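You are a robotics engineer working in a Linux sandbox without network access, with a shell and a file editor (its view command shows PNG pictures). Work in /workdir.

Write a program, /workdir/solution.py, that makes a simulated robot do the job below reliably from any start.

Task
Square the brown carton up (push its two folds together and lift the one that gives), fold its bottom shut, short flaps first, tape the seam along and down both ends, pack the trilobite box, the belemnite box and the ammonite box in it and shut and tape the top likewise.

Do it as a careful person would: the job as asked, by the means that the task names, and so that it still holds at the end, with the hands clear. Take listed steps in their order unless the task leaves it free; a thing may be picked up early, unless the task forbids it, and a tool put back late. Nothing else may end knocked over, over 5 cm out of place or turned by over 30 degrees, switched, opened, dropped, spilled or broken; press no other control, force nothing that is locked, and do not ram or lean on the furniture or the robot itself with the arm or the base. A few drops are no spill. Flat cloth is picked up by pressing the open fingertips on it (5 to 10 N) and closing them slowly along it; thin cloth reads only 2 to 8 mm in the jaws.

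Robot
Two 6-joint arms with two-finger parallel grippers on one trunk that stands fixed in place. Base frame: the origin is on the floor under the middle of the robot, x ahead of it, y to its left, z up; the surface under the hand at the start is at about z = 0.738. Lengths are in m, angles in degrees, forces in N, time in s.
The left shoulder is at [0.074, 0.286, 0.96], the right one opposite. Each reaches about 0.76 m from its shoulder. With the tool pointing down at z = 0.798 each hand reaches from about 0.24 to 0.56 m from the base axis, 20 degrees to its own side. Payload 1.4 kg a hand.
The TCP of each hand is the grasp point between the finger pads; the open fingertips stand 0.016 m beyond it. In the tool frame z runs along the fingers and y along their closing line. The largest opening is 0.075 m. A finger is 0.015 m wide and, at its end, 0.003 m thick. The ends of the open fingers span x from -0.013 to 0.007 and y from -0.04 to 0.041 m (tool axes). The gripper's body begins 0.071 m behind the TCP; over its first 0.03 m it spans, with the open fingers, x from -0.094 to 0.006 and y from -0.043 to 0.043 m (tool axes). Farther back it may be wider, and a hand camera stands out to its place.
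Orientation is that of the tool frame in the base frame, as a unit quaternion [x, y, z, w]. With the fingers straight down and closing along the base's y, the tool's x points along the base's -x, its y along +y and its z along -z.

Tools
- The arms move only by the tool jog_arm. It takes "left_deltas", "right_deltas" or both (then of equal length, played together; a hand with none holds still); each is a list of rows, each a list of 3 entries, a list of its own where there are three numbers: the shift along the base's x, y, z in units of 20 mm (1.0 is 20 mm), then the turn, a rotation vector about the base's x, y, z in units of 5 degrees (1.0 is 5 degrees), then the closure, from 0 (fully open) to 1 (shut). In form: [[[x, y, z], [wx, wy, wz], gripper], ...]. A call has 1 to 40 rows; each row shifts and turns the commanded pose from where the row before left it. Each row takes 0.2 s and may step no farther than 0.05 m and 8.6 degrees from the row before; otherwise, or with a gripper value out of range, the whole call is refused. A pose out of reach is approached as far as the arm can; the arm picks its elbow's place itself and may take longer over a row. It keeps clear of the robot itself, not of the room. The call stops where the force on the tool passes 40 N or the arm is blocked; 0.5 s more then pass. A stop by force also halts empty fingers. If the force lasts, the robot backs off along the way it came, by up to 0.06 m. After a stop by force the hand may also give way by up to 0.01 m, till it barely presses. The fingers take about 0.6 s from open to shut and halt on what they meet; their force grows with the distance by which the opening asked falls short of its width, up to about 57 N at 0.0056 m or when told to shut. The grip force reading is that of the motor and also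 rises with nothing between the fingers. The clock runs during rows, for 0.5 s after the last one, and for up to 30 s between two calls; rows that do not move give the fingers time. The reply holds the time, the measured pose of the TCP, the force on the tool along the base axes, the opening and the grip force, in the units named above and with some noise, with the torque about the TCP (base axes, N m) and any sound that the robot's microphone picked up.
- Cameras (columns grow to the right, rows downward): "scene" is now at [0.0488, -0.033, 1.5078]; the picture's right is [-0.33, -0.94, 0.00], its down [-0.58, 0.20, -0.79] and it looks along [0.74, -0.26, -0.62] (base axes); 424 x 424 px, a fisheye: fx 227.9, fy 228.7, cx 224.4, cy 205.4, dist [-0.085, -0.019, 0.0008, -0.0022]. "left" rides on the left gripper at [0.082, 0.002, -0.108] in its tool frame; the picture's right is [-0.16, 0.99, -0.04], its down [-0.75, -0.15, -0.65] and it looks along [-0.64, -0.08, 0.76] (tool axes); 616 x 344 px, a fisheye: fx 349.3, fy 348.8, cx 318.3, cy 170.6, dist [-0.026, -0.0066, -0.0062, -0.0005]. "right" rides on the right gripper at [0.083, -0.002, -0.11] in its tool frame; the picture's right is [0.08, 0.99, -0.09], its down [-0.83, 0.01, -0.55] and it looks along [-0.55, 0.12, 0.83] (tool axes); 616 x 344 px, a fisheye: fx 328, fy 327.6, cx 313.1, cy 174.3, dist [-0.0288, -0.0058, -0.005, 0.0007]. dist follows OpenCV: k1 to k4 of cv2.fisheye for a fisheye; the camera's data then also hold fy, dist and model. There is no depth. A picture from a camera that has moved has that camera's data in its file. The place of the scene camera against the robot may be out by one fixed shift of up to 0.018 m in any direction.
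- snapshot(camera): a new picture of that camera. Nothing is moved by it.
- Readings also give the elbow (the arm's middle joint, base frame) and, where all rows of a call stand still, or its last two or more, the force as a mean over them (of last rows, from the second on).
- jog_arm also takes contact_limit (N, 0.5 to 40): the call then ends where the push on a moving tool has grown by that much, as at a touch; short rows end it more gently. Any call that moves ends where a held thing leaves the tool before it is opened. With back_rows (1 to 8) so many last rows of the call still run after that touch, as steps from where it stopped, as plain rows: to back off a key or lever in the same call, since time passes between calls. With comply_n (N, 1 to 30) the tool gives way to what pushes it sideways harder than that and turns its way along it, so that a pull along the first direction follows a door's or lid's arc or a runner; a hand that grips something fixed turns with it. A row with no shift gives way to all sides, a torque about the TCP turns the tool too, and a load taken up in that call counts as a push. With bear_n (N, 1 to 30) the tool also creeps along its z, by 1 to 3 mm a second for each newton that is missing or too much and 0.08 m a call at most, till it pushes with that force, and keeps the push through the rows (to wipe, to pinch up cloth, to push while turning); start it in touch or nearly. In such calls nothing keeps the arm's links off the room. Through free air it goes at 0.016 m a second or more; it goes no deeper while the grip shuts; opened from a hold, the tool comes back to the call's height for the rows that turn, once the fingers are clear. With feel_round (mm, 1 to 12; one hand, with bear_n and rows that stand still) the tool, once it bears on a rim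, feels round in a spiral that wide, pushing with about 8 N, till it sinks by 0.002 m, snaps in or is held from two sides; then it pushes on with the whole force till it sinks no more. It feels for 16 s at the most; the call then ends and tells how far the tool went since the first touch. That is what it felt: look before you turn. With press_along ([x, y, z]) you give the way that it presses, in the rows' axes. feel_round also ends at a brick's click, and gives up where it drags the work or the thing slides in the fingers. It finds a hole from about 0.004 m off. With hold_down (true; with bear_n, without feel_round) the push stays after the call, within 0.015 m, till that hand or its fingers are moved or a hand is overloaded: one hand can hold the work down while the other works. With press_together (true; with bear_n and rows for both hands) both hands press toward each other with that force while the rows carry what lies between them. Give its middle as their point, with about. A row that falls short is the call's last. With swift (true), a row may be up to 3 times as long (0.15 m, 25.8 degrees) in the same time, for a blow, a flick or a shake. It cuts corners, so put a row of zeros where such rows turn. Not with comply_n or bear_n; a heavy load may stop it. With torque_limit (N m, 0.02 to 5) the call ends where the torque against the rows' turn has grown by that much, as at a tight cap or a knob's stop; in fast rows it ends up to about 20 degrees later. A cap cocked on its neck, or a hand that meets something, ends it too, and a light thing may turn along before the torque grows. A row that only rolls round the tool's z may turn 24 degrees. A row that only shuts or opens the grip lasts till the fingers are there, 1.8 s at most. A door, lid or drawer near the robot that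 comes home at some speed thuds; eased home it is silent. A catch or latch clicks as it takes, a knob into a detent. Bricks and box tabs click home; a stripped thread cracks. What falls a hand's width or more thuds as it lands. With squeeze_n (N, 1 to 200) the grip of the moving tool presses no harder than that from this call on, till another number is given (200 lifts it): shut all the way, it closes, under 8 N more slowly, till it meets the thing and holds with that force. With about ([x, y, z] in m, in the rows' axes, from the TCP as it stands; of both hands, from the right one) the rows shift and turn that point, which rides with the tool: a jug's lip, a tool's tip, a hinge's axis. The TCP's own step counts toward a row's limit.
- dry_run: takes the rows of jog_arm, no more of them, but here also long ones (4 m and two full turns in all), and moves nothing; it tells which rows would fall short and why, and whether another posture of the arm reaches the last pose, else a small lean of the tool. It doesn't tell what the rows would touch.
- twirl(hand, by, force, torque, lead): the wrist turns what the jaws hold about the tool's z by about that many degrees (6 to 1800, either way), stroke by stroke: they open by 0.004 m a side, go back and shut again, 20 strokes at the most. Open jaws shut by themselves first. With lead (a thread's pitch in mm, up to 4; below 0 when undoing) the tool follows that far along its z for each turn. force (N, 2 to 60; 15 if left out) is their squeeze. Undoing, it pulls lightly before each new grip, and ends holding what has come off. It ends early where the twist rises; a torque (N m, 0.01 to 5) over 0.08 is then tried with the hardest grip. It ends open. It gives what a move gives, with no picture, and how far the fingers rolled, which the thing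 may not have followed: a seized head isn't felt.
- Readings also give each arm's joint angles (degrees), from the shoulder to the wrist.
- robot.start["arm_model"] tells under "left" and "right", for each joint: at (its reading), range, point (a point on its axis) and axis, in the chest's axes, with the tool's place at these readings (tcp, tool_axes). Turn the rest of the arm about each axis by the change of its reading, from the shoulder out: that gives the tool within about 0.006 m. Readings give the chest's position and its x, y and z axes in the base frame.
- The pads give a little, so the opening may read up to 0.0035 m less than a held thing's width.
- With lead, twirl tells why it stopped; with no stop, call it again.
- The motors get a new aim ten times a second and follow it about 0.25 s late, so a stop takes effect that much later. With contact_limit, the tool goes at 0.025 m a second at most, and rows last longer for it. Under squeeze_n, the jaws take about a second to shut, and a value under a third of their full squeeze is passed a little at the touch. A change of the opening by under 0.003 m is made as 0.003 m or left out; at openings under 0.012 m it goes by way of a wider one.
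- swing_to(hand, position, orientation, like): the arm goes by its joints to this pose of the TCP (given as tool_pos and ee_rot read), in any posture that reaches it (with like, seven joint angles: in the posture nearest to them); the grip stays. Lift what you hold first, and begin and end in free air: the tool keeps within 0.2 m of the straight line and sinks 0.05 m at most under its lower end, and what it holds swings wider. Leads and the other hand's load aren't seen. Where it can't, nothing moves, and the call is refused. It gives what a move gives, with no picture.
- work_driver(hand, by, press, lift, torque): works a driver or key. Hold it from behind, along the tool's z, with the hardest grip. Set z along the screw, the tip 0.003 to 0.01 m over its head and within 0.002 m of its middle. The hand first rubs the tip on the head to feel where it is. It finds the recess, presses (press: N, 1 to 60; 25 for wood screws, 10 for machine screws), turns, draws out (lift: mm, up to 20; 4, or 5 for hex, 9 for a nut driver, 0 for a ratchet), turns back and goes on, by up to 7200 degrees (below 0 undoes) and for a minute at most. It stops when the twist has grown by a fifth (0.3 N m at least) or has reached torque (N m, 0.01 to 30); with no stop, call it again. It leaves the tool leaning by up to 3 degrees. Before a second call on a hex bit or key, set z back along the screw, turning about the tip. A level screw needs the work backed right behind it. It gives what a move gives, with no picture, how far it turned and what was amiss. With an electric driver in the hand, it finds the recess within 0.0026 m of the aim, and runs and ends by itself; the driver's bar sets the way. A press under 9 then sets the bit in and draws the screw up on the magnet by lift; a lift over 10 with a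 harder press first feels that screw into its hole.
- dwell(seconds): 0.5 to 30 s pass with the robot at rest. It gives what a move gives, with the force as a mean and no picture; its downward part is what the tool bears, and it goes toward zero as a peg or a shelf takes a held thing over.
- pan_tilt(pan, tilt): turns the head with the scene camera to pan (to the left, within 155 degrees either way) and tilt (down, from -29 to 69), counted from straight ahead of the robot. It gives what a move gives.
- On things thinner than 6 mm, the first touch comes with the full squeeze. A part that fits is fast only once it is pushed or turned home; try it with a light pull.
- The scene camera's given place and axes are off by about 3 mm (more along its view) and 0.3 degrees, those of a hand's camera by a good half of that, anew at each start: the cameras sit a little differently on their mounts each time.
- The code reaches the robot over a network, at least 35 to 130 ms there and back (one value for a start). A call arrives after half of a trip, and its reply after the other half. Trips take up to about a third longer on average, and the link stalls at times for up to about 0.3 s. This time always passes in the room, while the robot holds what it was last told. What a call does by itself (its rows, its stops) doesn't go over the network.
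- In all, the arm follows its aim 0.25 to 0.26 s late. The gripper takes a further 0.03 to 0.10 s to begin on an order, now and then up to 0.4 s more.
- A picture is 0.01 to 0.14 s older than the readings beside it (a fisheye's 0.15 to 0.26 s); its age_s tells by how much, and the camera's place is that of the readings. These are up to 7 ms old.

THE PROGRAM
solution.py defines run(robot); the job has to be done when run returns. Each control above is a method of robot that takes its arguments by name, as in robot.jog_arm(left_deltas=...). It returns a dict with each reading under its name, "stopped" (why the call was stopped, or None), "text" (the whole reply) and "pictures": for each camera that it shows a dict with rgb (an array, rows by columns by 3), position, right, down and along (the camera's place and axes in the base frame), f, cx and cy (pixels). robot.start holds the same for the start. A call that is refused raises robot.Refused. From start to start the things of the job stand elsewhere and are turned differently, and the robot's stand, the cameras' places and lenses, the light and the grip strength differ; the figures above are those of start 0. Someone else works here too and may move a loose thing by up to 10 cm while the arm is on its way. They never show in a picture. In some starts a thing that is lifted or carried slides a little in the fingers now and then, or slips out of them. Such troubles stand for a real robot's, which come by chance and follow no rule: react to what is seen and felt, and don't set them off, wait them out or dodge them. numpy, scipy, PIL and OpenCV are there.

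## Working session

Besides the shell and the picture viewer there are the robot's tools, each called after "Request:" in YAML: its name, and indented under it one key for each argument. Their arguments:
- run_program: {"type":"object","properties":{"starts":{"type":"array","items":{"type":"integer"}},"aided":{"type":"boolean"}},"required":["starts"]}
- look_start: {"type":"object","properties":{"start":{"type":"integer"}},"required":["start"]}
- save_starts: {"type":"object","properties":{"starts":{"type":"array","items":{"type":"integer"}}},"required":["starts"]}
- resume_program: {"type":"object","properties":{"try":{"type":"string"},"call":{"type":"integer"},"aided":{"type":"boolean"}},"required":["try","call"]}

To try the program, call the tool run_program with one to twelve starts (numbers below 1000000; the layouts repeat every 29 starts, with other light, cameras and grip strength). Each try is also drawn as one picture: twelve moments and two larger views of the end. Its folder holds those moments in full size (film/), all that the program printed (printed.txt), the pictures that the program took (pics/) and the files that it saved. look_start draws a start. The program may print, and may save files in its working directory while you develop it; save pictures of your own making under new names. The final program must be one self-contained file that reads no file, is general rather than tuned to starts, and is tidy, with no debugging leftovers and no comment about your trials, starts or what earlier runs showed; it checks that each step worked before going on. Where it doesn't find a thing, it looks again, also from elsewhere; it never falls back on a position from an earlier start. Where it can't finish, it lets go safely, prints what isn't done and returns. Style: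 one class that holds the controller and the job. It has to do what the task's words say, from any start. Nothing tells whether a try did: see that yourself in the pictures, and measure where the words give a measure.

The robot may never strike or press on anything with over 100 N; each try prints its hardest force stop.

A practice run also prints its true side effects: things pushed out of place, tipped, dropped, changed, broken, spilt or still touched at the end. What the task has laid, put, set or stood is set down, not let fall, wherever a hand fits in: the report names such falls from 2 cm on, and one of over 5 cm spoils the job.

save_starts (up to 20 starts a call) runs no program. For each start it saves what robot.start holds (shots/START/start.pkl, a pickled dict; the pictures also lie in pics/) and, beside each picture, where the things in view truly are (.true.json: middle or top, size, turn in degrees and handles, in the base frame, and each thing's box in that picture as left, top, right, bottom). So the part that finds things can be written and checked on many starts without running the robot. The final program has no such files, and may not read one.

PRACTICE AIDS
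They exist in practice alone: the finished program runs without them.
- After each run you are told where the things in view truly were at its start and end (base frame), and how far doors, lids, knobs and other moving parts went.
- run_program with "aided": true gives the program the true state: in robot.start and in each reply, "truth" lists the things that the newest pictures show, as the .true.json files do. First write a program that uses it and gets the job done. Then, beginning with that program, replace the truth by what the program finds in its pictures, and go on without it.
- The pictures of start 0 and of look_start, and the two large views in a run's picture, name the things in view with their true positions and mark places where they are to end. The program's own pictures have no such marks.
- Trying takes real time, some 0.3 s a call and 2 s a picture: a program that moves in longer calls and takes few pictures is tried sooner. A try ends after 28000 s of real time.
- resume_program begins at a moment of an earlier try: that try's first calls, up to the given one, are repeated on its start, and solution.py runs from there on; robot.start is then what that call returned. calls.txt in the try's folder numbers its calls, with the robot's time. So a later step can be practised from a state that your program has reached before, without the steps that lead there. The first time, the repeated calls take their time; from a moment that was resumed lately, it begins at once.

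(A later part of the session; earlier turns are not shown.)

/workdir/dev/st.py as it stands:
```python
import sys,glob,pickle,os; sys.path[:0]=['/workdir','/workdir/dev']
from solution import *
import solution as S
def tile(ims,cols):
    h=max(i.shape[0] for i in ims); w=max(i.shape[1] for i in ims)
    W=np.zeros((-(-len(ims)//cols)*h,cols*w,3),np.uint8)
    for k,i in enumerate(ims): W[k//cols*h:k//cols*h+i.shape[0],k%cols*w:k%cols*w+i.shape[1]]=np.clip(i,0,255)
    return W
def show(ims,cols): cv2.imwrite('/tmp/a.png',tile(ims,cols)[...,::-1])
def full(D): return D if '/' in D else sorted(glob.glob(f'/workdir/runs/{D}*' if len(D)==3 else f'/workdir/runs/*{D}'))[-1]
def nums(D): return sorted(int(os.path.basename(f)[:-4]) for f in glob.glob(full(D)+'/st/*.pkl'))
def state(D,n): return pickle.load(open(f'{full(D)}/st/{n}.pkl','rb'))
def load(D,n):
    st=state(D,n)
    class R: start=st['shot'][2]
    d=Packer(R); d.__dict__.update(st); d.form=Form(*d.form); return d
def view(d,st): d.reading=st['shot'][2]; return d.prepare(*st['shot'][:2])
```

```bash
cd /workdir && cat src/o_carton.py
```

```text
    # ------------------------------------------------------------------ the carton between two fingertips

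    def grasp(self):
        return HUGS[self.form.rim if self.form.posture == "standing" else self.form.posture]

    def outline(self):
        x, y, _ = np.abs([centre + (CORNERS * half) @ axes.T for centre, axes, half in carton_shape(self.form)]).max((0, 1))
        return np.vstack([border(x, y, 0.008, 7), CORNERS[1::2] * [x, y, 0.008]])

    def contact(self, hand, place, half, gap=0.0):
        """Where a fingertip is at this gap from the card, of which a wide one leads upward, and the way it presses."""
        way = -Z if self.form.posture == "flat" and half < 0.15 else SIDE[hand] * frame(place)[1][:, 1]
        return at(place, -SIDE[hand] * half * Y) - min(gap, 0.027) * way + lack(0.027, gap) * Z, way

    def hug(self, half, *stops, trims=None, step=0.02, turn=6.0):
        """Lead both fingertips through stops: the place between them, the hands' axes, their gap to the card, their force."""
        paths = {hand: [] for hand in SIDE}
        for place, axes, gap, force in stops:
            for hand, path in paths.items():
                p, way = self.contact(hand, place, half, gap)
                path.append((p + (trims[hand] * Z if trims else 0), axes[hand], force * way))
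        return self.sweep(paths, step=step, turn=turn)

    def flank(self, half, place, axes, gap=0.04):
        """Bring the shut fingertips near the card and look; return by how much the carton's place differs."""
        before, self.closure = self.carton, {hand: 1.0 for hand in SIDE}
        contacts = {hand: self.contact(hand, place, half, gap) for hand in SIDE}
        self.travel({hand: (p + 0.025 * (1 + way[2]) * Z, axes[hand]) for hand, (p, way) in contacts.items()})
        self.track()
        return self.carton - before

    def feel_table(self):
        """Touch the felt with both fingertips, to learn their heights."""
        stops = {}
        for hand in SIDE:
            p, axes = self.aimed(hand, TIP)
            low = np.r_[p[:2], self.table + np.abs(axes[2, :2]) @ [0.006, 0.003]]
            stops[hand] = [(low + 0.006 * Z, axes), (low - 0.002 * Z, axes, -3 * Z)]
        self.sweep(stops, step=0.006)
        for hand in SIDE:
            self.shift[hand] = self.shift[hand] - np.clip(self.miss(hand)[2] - 0.001, -0.008, 0.008) * Z
        self.sweep({hand: own[:1] for hand, own in stops.items()})

    def course(self, goal):
        """Places that lead the carton to a goal, round the other things."""
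        way = goal - self.carton
        t = np.linspace(0, 1, int(max(abs(way[3]) / 10, np.linalg.norm(way[:2]) / 0.025)) + 2)[:, None]
        courses = [self.carton + way * np.minimum(t * [k, k, 1, j], 1)
                   - np.minimum(2 - np.abs(4 * t - 2), 1) * [back, aside, 0, 0]
                   for back, aside in ((0, 0), (0.025, 0), (0, 0.025), (0.025, 0.025), (0.045, 0))
                   for k, j in ((1, 1), (2.5, 1), (1, 2.5))]
        return least(courses,
                     [lack(self.room(own, self.outline(), "carton")[0], 0.02).sum() + i / 3000 for i, own in enumerate(courses)])

    def plan_shove(self, goal):
        """The squeeze that takes the carton nearest to a goal: its ease, half its width, its places and the hands' axes."""
        places, shape, (*size, height, _) = self.course(goal), carton_shape(self.form), self.grasp()
        gains = np.linspace(0, 1 + abs(goal[3] - self.carton[3]) / 90, len(places))
        best = -np.inf, -1, None, None
        for quarter in range(4):
            first, half = wrap(self.carton[3] + 90 * quarter), size[1 - quarter % 2]
            own = places + [0, 0, height, first - self.carton[3]]
            own = own[np.cumprod(np.abs(own[:, 3] - 5) < 68) > 0]
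            if len(own) < 2 or quarter % 2 and (self.form.posture == "lying" or shears(self.form)):
                continue
            axes, eases = {}, {}
            for hand, side in SIDE.items():
                twist = own[:, 3:] + SQUEEZES[:, 0] - SQUEEZES[:, 4] * (own[:, 3:] - first)
                axes[hand], eases[hand] = squeeze_axes(side, twist, *SQUEEZES[:, 1:4].T), np.ones(twist.shape)
                if self.form.posture == "flat":
                    eases[hand][axes[hand][..., 2, 2] > -0.77] = -1
                for i, place in enumerate(own):
                    alive = eases[hand][i] > -0.1
                    eases[hand][i:, alive] = np.minimum(eases[hand][i, alive], self.ease(
                        hand, self.contact(hand, place, half, 0.003)[0], axes[hand][i, alive], carton=placed(places[i], shape)))
            both = np.min([ease.max(1) for ease in eases.values()], 0)
            scores = gains[:len(own)] + 0.5 * both - 6 * lack(both, 0.2)
            last = scores[1:].argmax() + 1
            if scores[last] > best[0]:
                picks = {hand: np.argmax(np.minimum(eases[hand][last], 0.6) - np.abs(SQUEEZES[:, 1]) / 400
                                         + (axes[hand][0] * self.aim[hand][1]).sum((1, 2)) / 20) for hand in SIDE}
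                best = scores[last], both[last], half, [(own[i], {hand: axes[hand][i, picks[hand]] for hand in SIDE})
                                                        for i in range(last + 1)]
        return best[1:]

    def is_crowded(self, half, place, axes):
        """Whether the arms come too near each other in a squeeze."""
        left, right = ((self.contact(hand, place, half)[0] - axes[hand] @ TIP, axes[hand]) for hand in SIDE)
        return self.gaps("right", *right, other=left)["arm"] < 0.055

    def draw_in(self):
        """With one fingertip, bring the carton nearer to where both hands reach it."""
        (*size, height, force), flat, options = self.grasp(), self.form.posture == "flat", []
        for quarter, way in enumerate(rot("z", self.carton[3] + 90 * np.arange(4)) @ X):
            p = at(self.carton, height * Z) - (not flat) * (size[quarter % 2] + 0.02) * way
            gain = way @ unit([0.3, -0.1, self.table] - self.carton[:3])
            for hand in SIDE if gain > 0.3 and size[quarter % 2] else ():
                axes, ease = self.stance(hand, [p], rot("z", heading(p - shoulder(hand))) @ rot("y", -10) @ DOWN)
                if ease > -0.1:
                    options.append((gain + ease, hand, p, axes, way))
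        if not options:
            raise Trouble("the carton is out of reach")
        _, hand, p, axes, way = max(options, key=lambda option: option[0])
        self.closure[hand] = 1.0
        self.rest(MATE[hand])
        self.travel({hand: (p + 0.03 * Z, axes)})
        self.move(hand, *[(p + by * way, axes, -force * flat * Z) for by in (0, 0.055)],
                  (p + 0.045 * way + 0.04 * Z, axes), step=0.01)
        self.set_carton(self.carton + np.r_[0.04 * way, 0])
        self.rest(hand)
        self.track()

    def plan_lead(self, goal):
        """How well a hand on a long flap takes the open carton toward a goal; which hand, through which poses, and where to."""
        ways, places, options = grid(np.arange(-0.06, 0.07, 0.03), range(-45, 46, 15), (90, -90)), self.course(goal), []
        holds = rot("x", ways[:, 1]) @ rot("z", ways[:, 2]) @ DOWN
        for hand, face in product(SIDE, ("near", "far")):
            edge = flap_point(self.form.rim, self.form.skew, face, 0, FLAP - 0.008, CARD / 2) + ways[:, :1] * Y
            poses = [(at(place, edge), frame(place)[1] @ holds) for place in places]
            ease = np.minimum.accumulate([self.ease(hand, p + np.array([[0 * Z], [0.04 * Z]]), axes, TCP, opening=0.04,
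                                                    carton=placed(place, carton_shape(self.form)[:2])).min(0)
                                          for place, (p, axes) in zip(places, poses)])[1:]
            score = np.linspace(0, 1, len(places))[1:, None] + ease / 2 - 8 * lack(ease, 0.15) - np.abs(ways) @ [2, 0.002, 0]
            last, way = np.unravel_index(score.argmax(), score.shape)
            options.append((score.max(), hand, [(p[way], axes[way]) for p, axes in poses[:last + 2]], places[last + 1]))
        return max(options, key=lambda option: option[0])

    def lead(self, goal):
        """Lead the open carton, which a squeeze may fold up again, by a long flap; False if no hand can do so."""
        score, hand, poses, end = self.plan_lead(goal)
        if score < 0:
            return False
        self.rest(MATE[hand])
        self.closure[hand] = 0.3
        self.travel({hand: (poses[0][0] + 0.045 * Z, poses[0][1])}, TCP)
        if self.track() < 0.015:
            self.move(hand, poses[0], point=TCP, step=0.015)
            self.jaws(hand, 0, squeeze_n=30)
            if self.width(hand) > 0.0015 and self.move(hand, *poses, point=TCP, step=0.012, turn=4):
                self.set_carton(end)
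            self.jaws(hand, 0.03)
            self.nudge(hand, 0.05 * Z, step=0.015)
            self.rest(hand)
            self.track()
        return True

    def shove(self, goal, within=0.02):
        """Move and turn the carton on the table until it is at a place."""
        for _ in range(12):
            if apart(goal - self.carton) < within:
                return
            if self.form.posture == "standing" and shears(self.form) and max(self.form.flaps) < 45 and self.lead(goal):
                continue
            for target in (goal, self.carton - [0.03, 0, 0, 0], np.r_[(self.carton + IDEAL)[:2] / 2, self.carton[2:]]):
                ease, half, stops = self.plan_shove(target)
                if ease > -0.1:
                    break
            else:
                self.draw_in()
                continue
            while len(stops) > 2 and self.is_crowded(half, *stops[-1]):
                stops.pop()
            end = self.carton + stops[-1][0] - stops[0][0]
            error = self.flank(half, *stops[0])
            if apart(error) < 0.03:
                stops = [(place + error * share, axes) for (place, axes), share in zip(stops, np.linspace(1, 0, len(stops)))]
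                force = self.grasp()[3]
                self.hug(half, (*stops[0], 0.012, 0), (*stops[0], 0, 0), (*stops[0], 0, force), step=0.01)
                self.hug(half, *[(*stop, 0, force) for stop in stops + stops[-1:] * 2],
                         *[(*stops[-1], gap, 0) for gap in (0, 0.02, 0.06)])
                self.set_carton(end)
                self.track()
        raise Trouble("the carton can't be brought into place")

    def choose_spot(self, thing=TCP, distance=0.0):
        """The standing carton's place: near the ideal, with room to turn it and swing it over, and so far from a thing."""
        places = self.places(0.01, [IDEAL[3]])
        outline = np.vstack([ring(0.01 * Z, 0.125, 24), ring(0.01 * Z, 0.05), ring(0.12 * Z, 0.17, 16)]) * [0.8, 1, 1]
        things, felt = self.room(places, outline, "carton", "gun")
        stretch, away = (np.linalg.norm(places[:, :2] - point[:2], axis=1) for point in (shoulder("left"), thing))
        return least(places, (places - IDEAL)[:, :2] ** 2 @ [32, 12] + 3 * lack(things, 0.05) + 8 * lack(things, 0.025)
                     + 6 * lack(felt, 0.01) + 9 * lack(0.675, stretch) + 5 * lack(away, distance))

    def flat_place(self, *skip):
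        """The place near its spot where the flat carton has room, and the left hand gets at its left fold."""
        places = self.places(0.01, range(-25, 11, 5), self.spot, 0.2)
        things, felt = self.room(places, np.vstack([self.outline(), grid([-0.03, 0.03], [-0.22, 0.2], [0.008])]), "carton", *skip)
        cost = (np.linalg.norm(places[:, :2] - at(self.spot, 0.01, -0.04, 0)[:2], axis=1) + np.abs(places[:, 3] + 15) / 400
                + 5 * lack(things, 0.025) + 4 * lack(felt, -0.03))
        places, cost = places[np.argsort(cost)[:900]], np.sort(cost)[:900]
        tips = at_all(places, np.array([[0, 0.14, 0.014], [0, 0.18, 0.006]]))
        ease = np.max([self.ease("left", tips, squeeze_axes(-1, places[:, 3:], pitch, lean), carton=[]).min(1)
                       for pitch in (-12, 0, 12) for lean in (28, 37)], 0)
        return least(places, cost + lack(ease, 0.3))

    def square_up(self):
        """Push the flat carton's folds together, lift the right one and bend it past square, so that it stays square."""
        goal = None
        for height in (0.0092, 0.0085, 0.01, 0.0075, 0.011, 0.006, 0.0125):
            if self.form.posture != "flat":
                self.set_carton(np.r_[at(self.carton, 0, -SHORT / 2, 0), self.carton[3]], posture="flat")
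                self.track()
            goal = self.flat_place() if goal is None else goal
            self.shove(goal, 0.018)
            if self.prise(height):
                self.overbend()
                if abs(self.form.skew) < 45:
                    return
        raise Trouble("the carton doesn't open")

    def prise(self, height):
        """Open the flat carton half way, with a fingertip at this height on its right fold; False if it stays flat."""
        place, half = self.carton, (LONG + SHORT) / 2
        axes = {hand: self.stance(hand, at(place, grid([0], -side * (half + np.array([0.002, 0.011])), [0.006])),
                                  squeeze_axes(side, place[3], 0, 31 - 4 * side), touch=("table", "carton", "board"))[0]
                for hand, side in SIDE.items()}
        if apart(self.flank(half, place, axes, 0.011)) > 0.006:
            return False
        self.feel_table()
        trims = {"left": -0.006, "right": height - 0.0005}
        for _ in range(4):
            self.hug(half, (place, axes, 0.009, 0), trims=trims, step=0.004)
            self.settle("right", within=0.001, tries=2)
            self.hug(half, (place, axes, 0, 3), trims=trims, step=0.004)
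            left, right = (self.pose(hand, TIP)[0][2] - self.table for hand in SIDE)
            shut = self.span()
            held = abs(shut - 2 * half) < 0.01 and left < 0.008 and right < height + 0.0035
            self.note(shut, left, right)
            if not held or abs(right - height) < 0.0016:
                break
            trims["right"] -= 0.6 * np.clip(right - height, -0.005, 0.005)
        if held:
            trims = {"left": -0.004, "right": trims["right"] - 0.008}
            self.set_carton(np.r_[at(place, 0, SHORT / 2, 0), place[3]], posture="lying", skew=-88)
            self.unfold(axes, trims, (6, 12), (10, 14), (12, 21), (15, 19), (20, 13), (27, 10), (35, 8), (42, 7), (50, 6))
            self.note(shut - self.span())
            if 0.018 < shut - self.span() < 0.05:
                self.unfold(axes, trims, *[(angle, 4) for angle in range(55, 96, 5)])
                return True
            self.unfold(axes, trims, (20, 4), (2, 3))
        self.hug(half, (place + [0, 0, 0.012, 0], axes, 0.01, 0), (place + [0, 0, 0.03, 0], axes, 0.01, 0))
        self.set_carton(place, posture="flat")
        self.track()
        return False

    def span(self):
        return np.linalg.norm(self.pose("left", TIP)[0] - self.pose("right", TIP)[0])

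    def unfold(self, axes, trims, *stages):
        """Follow the right fold through these angles, while pushing the folds together with these forces."""
        stops = {hand: [] for hand in SIDE}
        for angle, force in stages:
            left, _, right, _ = at(self.carton, folds(angle))
            stops["left"].append((left + trims["left"] * Z, axes["left"], force * (unit(right - left) * [1, 1, 0] - 0.08 * Z)))
            stops["right"].append((right + trims["right"] * Z, axes["right"], force * unit(left - right)))
        self.sweep(stops)

    def overbend(self):
        """With the right hand alone, bend the opened carton on as far as it goes, and let it spring back."""
        place, (_, axes), hand = self.carton, frame(self.carton), self.aim["right"][1]

        def stop(angle, along, onward=0.0):
            wall = axes @ rot("x", -angle)
            return (at(place, folds(angle)[2]), axes @ rot("x", -0.6 * np.clip(angle - 95, 0, 35)) @ axes.T @ hand,
                    wall @ [0, along, onward])

        self.move("right", stop(95, 4, 1))
        p, own = self.aimed("left", TIP)
        self.move("left", (p + axes @ [0, 0.012, 0.006], own), (p + axes @ [0, 0.025, 0.07], own))
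        self.set_carton(place, skew=0)
        self.rest("left")
        self.move("right", *[stop(angle, 4, 0.6) for angle in range(100, 131, 5)],
                  *[stop(angle, 2.4, 1.4) for angle in (135, 140, 143, 146, 146)])
        self.move("right", stop(146, 3.5, 2.5))
        self.call("dwell", seconds=15)
        self.move("right", *[stop(angle, 1.5, 0.6) for angle in range(140, 85, -6)])
        self.nudge("right", 0.06 * Z, step=0.01)
        self.track()

    def plan_stand(self, place):
        """How easily the carton that lies here is stood up by its top flap; by which hand, through which poses, and where."""
        ways = grid(range(-60, 61, 10), np.arange(-0.06, 0.07, 0.02), (90, -90), (12, 20, 28))
        holds = rot("z", ways[:, 0]) @ rot("y", -90) @ rot("z", ways[:, 2]) @ DOWN
        arms = folds(90 + self.form.skew)[2:].mean(0) + [0.013 - self.form.rim - FLAP, 0, CARD / 2] + ways[:, 1:2] * Y
        first, options = np.r_[at(place, self.form.rim - WALL / 2, 0, 0), place[3]], []
        *lower, upper = placed(place, carton_shape(self.form))
        for turn in (0, -15, 15, -30, 30):
            goal, poses = self.spot + [0, 0, 0, turn], []
            last = np.r_[at(goal, -SHORT / 2 - CARD, 0, 0), goal[3]]
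            for angle, rise in ((0, 0.005), (28, 0.005), (45, 0.02), (60, 0.02),
                                (75, 0.02), (87, 0.016), (87, -0.007), (87, 0.045)):
                edge, axes = frame(first + (last - first) * min(angle / 75, 1))
                poses.append((edge + arms @ (axes @ rot("y", angle)).T + rise * Z,
                              axes @ rot("y", np.maximum(angle, ways[:, 3])) @ holds))
            for hand in SIDE:
                ease = np.min([self.ease(hand, poses[0][0] - back * frame(first)[1][:, 0],
                                         poses[0][1], TCP, opening=opening, carton=sides)
                               for back, opening, sides in ((0, 0.04, lower), (0.045, 0.04, lower), (0, 0.09, [upper]))]
                              + [self.ease(hand, *pose, TCP, carton=[]) for pose in poses[1:]], 0)
                score = np.minimum(ease, 0.4 + ease / 5) - np.abs(ways) @ [1 / 500, 1.5, 0, 1 / 300] / 2 - abs(turn) / 200
                options.append((score.max(), hand, [(p[score.argmax()], axes[score.argmax()]) for p, axes in poses], goal))
        return max(options, key=lambda option: option[0])

    def lying_place(self, turn):
        """The place with this heading, near its spot, where the lying carton has room."""
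        places = self.places(0.01, [turn], self.spot, 0.12)
        things, felt = self.room(places, self.outline(), "carton")
        return least(places, np.linalg.norm((places - self.spot)[:, :2] * [2, 1], axis=1)
                     + 8 * lack(things, 0.02) + 4 * lack(felt, -0.04))

    def stand_up(self):
        """Take the lying carton by its top flap and stand it on its far end; False if it doesn't stand then."""
        ease, hand, poses, goal = self.plan_stand(self.carton)
        if ease < 0.05:
            self.shove(max(map(self.lying_place, (-30, -15, 20, 35)), key=lambda place: self.plan_stand(place)[0]))
            _, hand, poses, goal = self.plan_stand(self.carton)
        before, flap, (p, axes) = self.carton, self.obstacles["carton"][3][0], poses[0]
        self.rest(MATE[hand])
        self.closure[hand] = 0.45
        self.travel({hand: (p - 0.045 * frame(before)[1][:, 0], axes)}, TCP)
        if self.track() > 0.02:
            self.nudge(hand, -0.03 * axes[:, 2])
            self.rest(hand)
            self.track()
            return False
        self.move(hand, (p + self.obstacles["carton"][3][0] - flap, axes), point=TCP, step=0.012)
        self.jaws(hand, 0, squeeze_n=12)
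        self.move(hand, poses[1], point=TCP, step=0.012, turn=3)
        held = 0.0015 < self.width(hand) and self.move(hand, *poses[2:-1], point=TCP, step=0.009, turn=3, squeeze_n=30)
        self.jaws(hand, 0.03)
        self.nudge(hand, 0.052 * Z if held else -0.03 * frame(before)[1][:, 0], step=0.015)
        self.set_carton(goal, posture="standing", flaps=(0, 0, 0, 0))
        self.rest(hand)
        view = self.look()
        self.track(view)
        if self.is_open(view):
            return True
        self.set_carton(before, posture="lying")
        self.track(view)
        return False

    def upend(self):
        if self.form.posture == "lying" and not any(self.stand_up() for _ in range(7)):
            raise Trouble("the carton can't be stood up")

    def tip(self, arc):
        """Tip the carton over between two fingertips on its short walls, which follow an arc."""
        self.shove(self.spot, 0.03)
        half, options = LONG / 2 + CARD, grid(range(-70, -9, 15), range(-20, 41, 15), (30, 40, 52), (-30, 0, 30))
        places, holds = np.array([np.r_[at(self.carton, x, 0, z), self.carton[3]] for x, z, _ in arc]), {}
        turns = rot("z", self.carton[3]) @ rot("y", arc[:, 2])
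        for hand, side in SIDE.items():
            own = rot("y", options[:, 0]) @ squeeze_axes(side, side * options[:, 1], 0, *options[:, 2:].T)
            ease = np.min([self.ease(hand, self.contact(hand, place, half, 0.002)[0], turn @ own,
                                     carton=placed(place, [(TCP, np.eye(3), np.array([0.13, half, 0.11]))]))
                           for place, turn in zip(places, turns)], 0)
            holds[hand] = least(own, np.abs(options - [-55, 20, 40, 0]).sum(1) / 400 - np.minimum(ease, 0.7))
            self.note(hand, ease.max())
        stances = [{hand: turn @ holds[hand] for hand in SIDE} for turn in turns]
        error = self.flank(half, places[0], stances[0])
        if apart(error) < 0.03:
            stops = list(zip(places + error, stances))
            self.hug(half, (*stops[0], 0.015, 0), (*stops[0], 0, 0), (*stops[0], 0, 9), step=0.01)
            self.hug(half, *[(*stop, 0, 9) for stop in stops[1:3]], step=0.009, turn=4)
            self.peek()
            self.hug(half, *[(*stop, 0, 9) for stop in stops[3:]], (*stops[-1], 0, 0), (*stops[-1], 0.025, 0), step=0.009)
            self.set_carton(np.r_[at(self.carton, arc[-1, 0], 0, 0), self.carton[3]], posture="lying", rim=UPRIGHT)

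    def set_upright(self):
        """Look how the carton with the taped bottom stands or lies, and turn it until it stands open."""
        for _ in range(8):
            self.rest(*SIDE)
            view = self.look()
            self.track(view, posture="standing", rim=UPRIGHT, flaps=(0, 0, 0, 0))
            if self.is_open(view):
                return
            self.track(view, rim=UPENDED, flaps=(90, 90, 90, 90))
            if self.is_taped():
                self.tip(AWAY)
                continue
            self.track(view, posture="lying", rim=UPRIGHT)
            if self.shows_bottom(view):
                self.tip(TOWARD)
            elif self.stand_up():
                return
        raise Trouble("the carton can't be set upright")
```

```bash
cd /workdir && cat dev/pic.py; ls runs/133_start500063/pics | sed -n 1,200p | tr '\n' ' ' | cut -c1-1500; sed -n 1,175p src/p_tape.py
```

```text
"""pic.py RUN n n .. : saved pictures"""
from st import *
I=[]
for a in sys.argv[1:]:
    if '_' in a: D=glob.glob(f'/workdir/runs/{a}*')[0]; continue
    f=glob.glob(f'{D}/v{[n for n in nums(D) if n>=int(a)][0]:03d}_*.png')[0]; im=cv2.imread(f)[...,::-1]; print(f[-14:],end=' ')
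    I.append(cv2.resize(im[60:360,50:410],None,fx=1.3,fy=1.3,interpolation=cv2.INTER_CUBIC) if 'scene' in f else cv2.resize(im,None,fx=.76,fy=.76))
show(I,min(len(I),3))
000_left.json 000_left.png 000_right.json 000_right.png 000_scene.json 000_scene.png 004_scene.json 004_scene.png 008_left.json 008_left.png 011_left.json 011_left.png 015_left.json 015_left.png 019_left.json 019_left.png 024_right.json 024_right.png 028_right.json 028_right.png 032_right.json 032_right.png 036_right.json 036_right.png 042_scene.json 042_scene.png 046_left.json 046_left.png 049_left.json 049_left.png 053_left.json 053_left.png 057_left.json 057_left.png 060_left.json 060_left.png 065_right.json 065_right.png 069_right.json 069_right.png 073_right.json 073_right.png 077_right.json 077_right.png 081_right.json 081_right.png 083_scene.json 083_scene.png 086_right.json 086_right.png 102_right.json 102_right.png 103_scene.json 103_scene.png 106_scene.json 106_scene.png 109_scene.json 109_scene.png 111_scene.json 111_scene.png 131_scene.json 131_scene.png 132_scene.json 132_scene.png 134_scene.json 134_scene.png 137_scene.json 137_scene.png 139_scene.json 139_scene.png 142_scene.json 142_scene.png 145_scene.json 145_scene.png 156_scene.json 156_scene.png 160_scene.json 160_scene.png 163_scene.json 163_scene.png 166_scene.json 166_scene.png 175_scene.json 175_scene.png 176_scene.json 176_scene.png 180_scene.json 180_scene.png 183_scene.json 183_scene.png 185_scene.json 185_scene.png 187_scene.json 187_scene.png 190_scene.json 190_scene.png 193_scene.json 193_scene.png 195_scene.json 195_scene.png 197_scene.json 197_scene.png 213_scene.json 213_scene.png 215_scene.js

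    # ------------------------------------------------------------------ flaps

    def on_flap(self, face, angle, radius=FLAP, out=CARD):
        return at(self.carton, flap_point(self.form.rim, self.form.skew, face, angle, radius, out))

    def outward(self, face):
        return frame(self.carton)[1] @ wall(face, self.form.skew)[1]

    def set_flaps(self, **angles):
        self.set_carton(self.carton, flaps=tuple(angles.get(face, angle) for face, angle in zip(FACES, self.form.flaps)))

    def plan_short(self, face):
        """The axes with which the right fingers' backs lie on a short flap, so flat that they don't wedge the carton away."""
        sways = grid(range(-30, 31, 5), range(-40, 41, 5))
        axes = rot("z", heading(-self.outward(face)) + sways[:, 0]) @ rot("y", -17) @ rot("x", sways[:, 1]) @ rot("y", -129)
        ease = np.min([self.ease("right", p, axes, CORNER, carton=self.obstacles["carton"][2:4])
                       for p in (self.on_short(face, 0) + 0.03 * Z, self.on_short(face, 106, 0.052))], 0)
        return least(axes, np.abs(sways).sum(1) / 100 - ease)

    def on_short(self, face, angle, radius=FLAP):
        return self.on_flap(face, angle, radius) + 0.008 * (face == "left") * self.outward("near")

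    def press_short(self, face):
        """Press on a short flap's edge, bend it in past level and hold it there."""
        for _ in range(5):
            self.shove(self.spot, 0.03 if face == "left" else 0.05)
            self.rest("left", out=10)
            axes, first, self.closure["right"] = self.plan_short(face), self.form.flaps[face == "right"], 1.0
            self.travel({"right": (self.on_short(face, first) + 0.033 * Z, axes)}, BACK)
            if self.track() > 0.015:
                continue
            normal = self.outward(face)
            self.move("right", (self.on_short(face, first) + 0.003 * normal + 0.008 * Z, axes), point=BACK, step=0.012)
            self.move("right",
                      *[(self.on_short(face, angle), axes, -10 * Z - 2 * normal) for angle in (8, 15, 22) if angle > first],
                      *[(self.on_short(face, angle), axes, -4.5 / np.sin(np.radians(angle)) * Z) for angle in range(30, 73, 7)],
                      point=BACK)
            self.set_flaps(**{face: 65})
            self.track()
            radius = np.clip(np.linalg.norm((self.aimed("right", CORNER)[0] - self.on_flap(face, 0, 0)) @ np.c_[normal, Z]),
                             0.044, 0.056)
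            self.move("right", *[(self.on_short(face, angle, radius), axes, -5.5 * Z) for angle in range(80, 109, 7)],
                      point=CORNER)
            if self.miss("right", CORNER)[2] > 0.004:
                self.nudge("right", TCP, -9 * Z, CORNER)
            self.set_flaps(**{"right": 90, face: 90})
            if self.track() < 0.025 and self.miss("right", CORNER)[2] < 0.01:
                return
            self.release_short(face, 35)
        raise Trouble(f"the {face} flap doesn't fold")

    def release_short(self, face, rest):
        """Let a short flap spring back to about this angle."""
        axes = self.aim["right"][1]
        self.move("right", *[(self.on_short(face, angle, 0.05), axes) for angle in (95, 80, 65, 50)],
                  (self.on_short(face, 50, 0.05) + 0.07 * Z, axes), point=CORNER)
        self.set_flaps(**{"right": 60, face: rest})
        self.track()

    def long_pose(self, face, angle, lean, depth=0.016):
        """The fingertips' place and the axes of a hand that holds a long flap by its left edge."""
        along, up = frame(self.carton)[1][:, 1], unit(self.on_flap(face, angle) - self.on_flap(face, angle, 0))
        return (self.on_flap(face, angle, 0.06, CARD / 2) + (LONG / 2 - 0.004 - depth) * along,
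                np.c_[-up, np.cross(along, up), -along] @ rot("y", lean))

    def plan_long(self, face):
        leans, far = np.arange(-20, 31, 3), face == "far"
        ease = np.min([self.ease("left", *self.long_pose(face, angle, leans, depth), carton=self.obstacles["carton"][2:2 + far],
                                 other=far and angle < 50 and self.aim["right"])
                       for angle, depth in ((0, -0.03), (0, 0.016), (38, -0.03), (38, 0.016), (55, 0.016), (70, 0.016))], 0)
        return least(leans, np.abs(leans - 15) / 150 - np.minimum(ease, 0.5 + ease / 4))

    def bend_long(self, face, lean, force, *angles):
        self.move("left", *[(*self.long_pose(face, angle, lean), -force * Z) for angle in angles], turn=4)
        self.set_flaps(**{face: angles[-1]})

    def crease_long(self, face):
        """Take a long flap by its left edge and bend it in half way; return the hand's lean."""
        for first in self.form.flaps[2 + (face == "far")] * np.array([1, 1, 0.5, 1, 0]):
            lean, self.closure["left"] = self.plan_long(face), 0.45
            self.travel({"left": self.long_pose(face, first, lean, -0.03)})
            if self.track() > 0.015:
                continue
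            self.move("left", self.long_pose(face, first, lean, -0.01), self.long_pose(face, first, lean), step=0.012)
            self.jaws("left", 0, squeeze_n=40)
            self.bend_long(face, lean, 8, *np.linspace(first, 42, 4))
            if self.width("left") > 0.0015:
                return lean
            self.jaws("left", 0.04)
            self.move("left", self.long_pose(face, 30, lean, -0.03))
            self.set_flaps(**{face: first})
        raise Trouble(f"the {face} flap doesn't fold")

    def shut_far(self):
        """Bend the far flap over the short ones with the left hand, and let the right hand take it over."""
        for _ in range(3):
            lean = self.crease_long("far")
            self.nudge("right", 0.095 * Z + 0.03 * self.outward("right"), point=CORNER, step=0.018)
            press = at(self.carton, 0.026, -0.06, self.form.rim + CARD)
            axes = self.stance("right", [press, press + 0.08 * Z], frame(self.carton)[1] @ squeeze_axes(1, 0, -20, 28, 20),
                               carton=placed(self.carton, standing_carton(self.form.rim, [90, 90, 50, 90], 0)[2:3]))[0]
            self.travel({"right": (press + 0.08 * Z, axes)})
            self.bend_long("far", lean, 5, 54, 66, 80, 74)
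            self.move("right", (press + 0.025 * Z, axes), (press + 0.012 * Z, axes, -5 * Z), step=0.012)
            self.bend_long("far", lean, 0, 74)
            self.jaws("left", 0.013)
            self.move("left", self.long_pose("far", 76, lean, -0.03), step=0.012)
            self.move("right", (press, axes, -9 * Z))
            self.set_flaps(far=90)
            if self.track() < 0.02 and abs(self.miss("right")[2]) < 0.009:
                return
            self.nudge("right", 0.02 * Z)
            self.set_flaps(far=35)
        raise Trouble("the far flap can't be held shut")

    def hold_flaps(self):
        """Press both long flaps shut with the open fingers of the left hand, one on either side of the seam."""
        def seam(x, z):
            return at(self.carton, x + trim, 0.055, self.form.rim + z)

        near, far = self.form.flaps[2:]
        aside, above, trim = -0.02 * (near < 90 <= far), 0.02 + FLAP * np.cos(np.radians(near)), 0.003
        for force in (18, 18, 18, 15, 15, 12):
            axes = self.stance("left", [seam(0, 0.004), seam(aside, above)],
                               frame(self.carton)[1] @ squeeze_axes(-1, 10, 0, 52, -90),
                               carton=[], opening=OPENING)[0]
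            self.closure["left"] = 0.4 * (far == 90)
            self.travel({"left": (seam(aside, above + 0.015), axes)})
            if self.track() > 0.015:
                continue
            self.move("left", (seam(aside - trim, 0.55 * above), axes),
                      (seam(aside / 4, 0.3 * above), axes, 70 * aside * self.outward("near") - 3 * Z), step=0.01)
            self.closure["left"] = 0.4
            pressed = self.move("left", (seam(0, 0.004), axes, -8 * Z), (seam(0, 0.004), axes, -force * Z), step=0.008)
            off = (self.pose("left", TIP)[0] - seam(-trim, -0.002)) @ frame(self.carton)[1]
            self.note("hold", off)
            if pressed and abs(off[0]) < 0.013 and abs(off[2]) < 0.012:
                return self.set_flaps(near=90, far=90)
            self.move("left", (seam(0, above), axes))
            trim = np.clip(trim - 0.6 * off[0], -0.02, 0.02)
        raise Trouble("the long flaps can't be held shut")

    def fold_flaps(self):
        """Fold the upper flaps in, the short ones first, hand over hand. In the end the left hand holds them shut."""
        if self.form.flaps[3] > 0:
            self.set_flaps(far=45)
        else:
            self.press_short("right")
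            self.release_short("right", 60)
            self.press_short("left")
            self.shut_far()
        lean = self.crease_long("near")
        self.bend_long("near", lean, 6, 54, 66, 80)
        self.bend_long("near", lean, 0.5, 60, 38)
        self.jaws("left", 0.02)
        self.move("left", self.long_pose("near", 38, lean, -0.03), step=0.015)
        self.set_carton(self.carton, skew=0.0)
        self.hold_flaps()
        if self.aim["right"][2].any():
            self.nudge("right", TCP)
            self.nudge("right", 0.06 * Z + 0.02 * self.outward("right"))

    # ------------------------------------------------------------------ the tape gun

    def pick_up(self, hand, name, widths, weight, centre, balls, squeeze):
        """Shut the fingers on a thing and take its weight; False if their opening doesn't fit it."""
        opening, (p, axes) = self.width(hand), self.aimed(hand)
        if self.miss(hand)[2] < 0.015:
            self.settle(hand, tries=2)
            self.jaws(hand, 0, squeeze_n=squeeze)
        if not widths[0] < self.width(hand) < widths[1]:
            self.jaws(hand, opening)
            self.nudge(hand, 0.08 * Z)
            return False
```

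```bash
cd /workdir && dev/py dev/pic.py 133_start500063 185 196 204 212 222 236
```

```text
v185_scene.png v196_scene.png v204_scene.png v212_scene.png v222_scene.png v236_scene.png 
```

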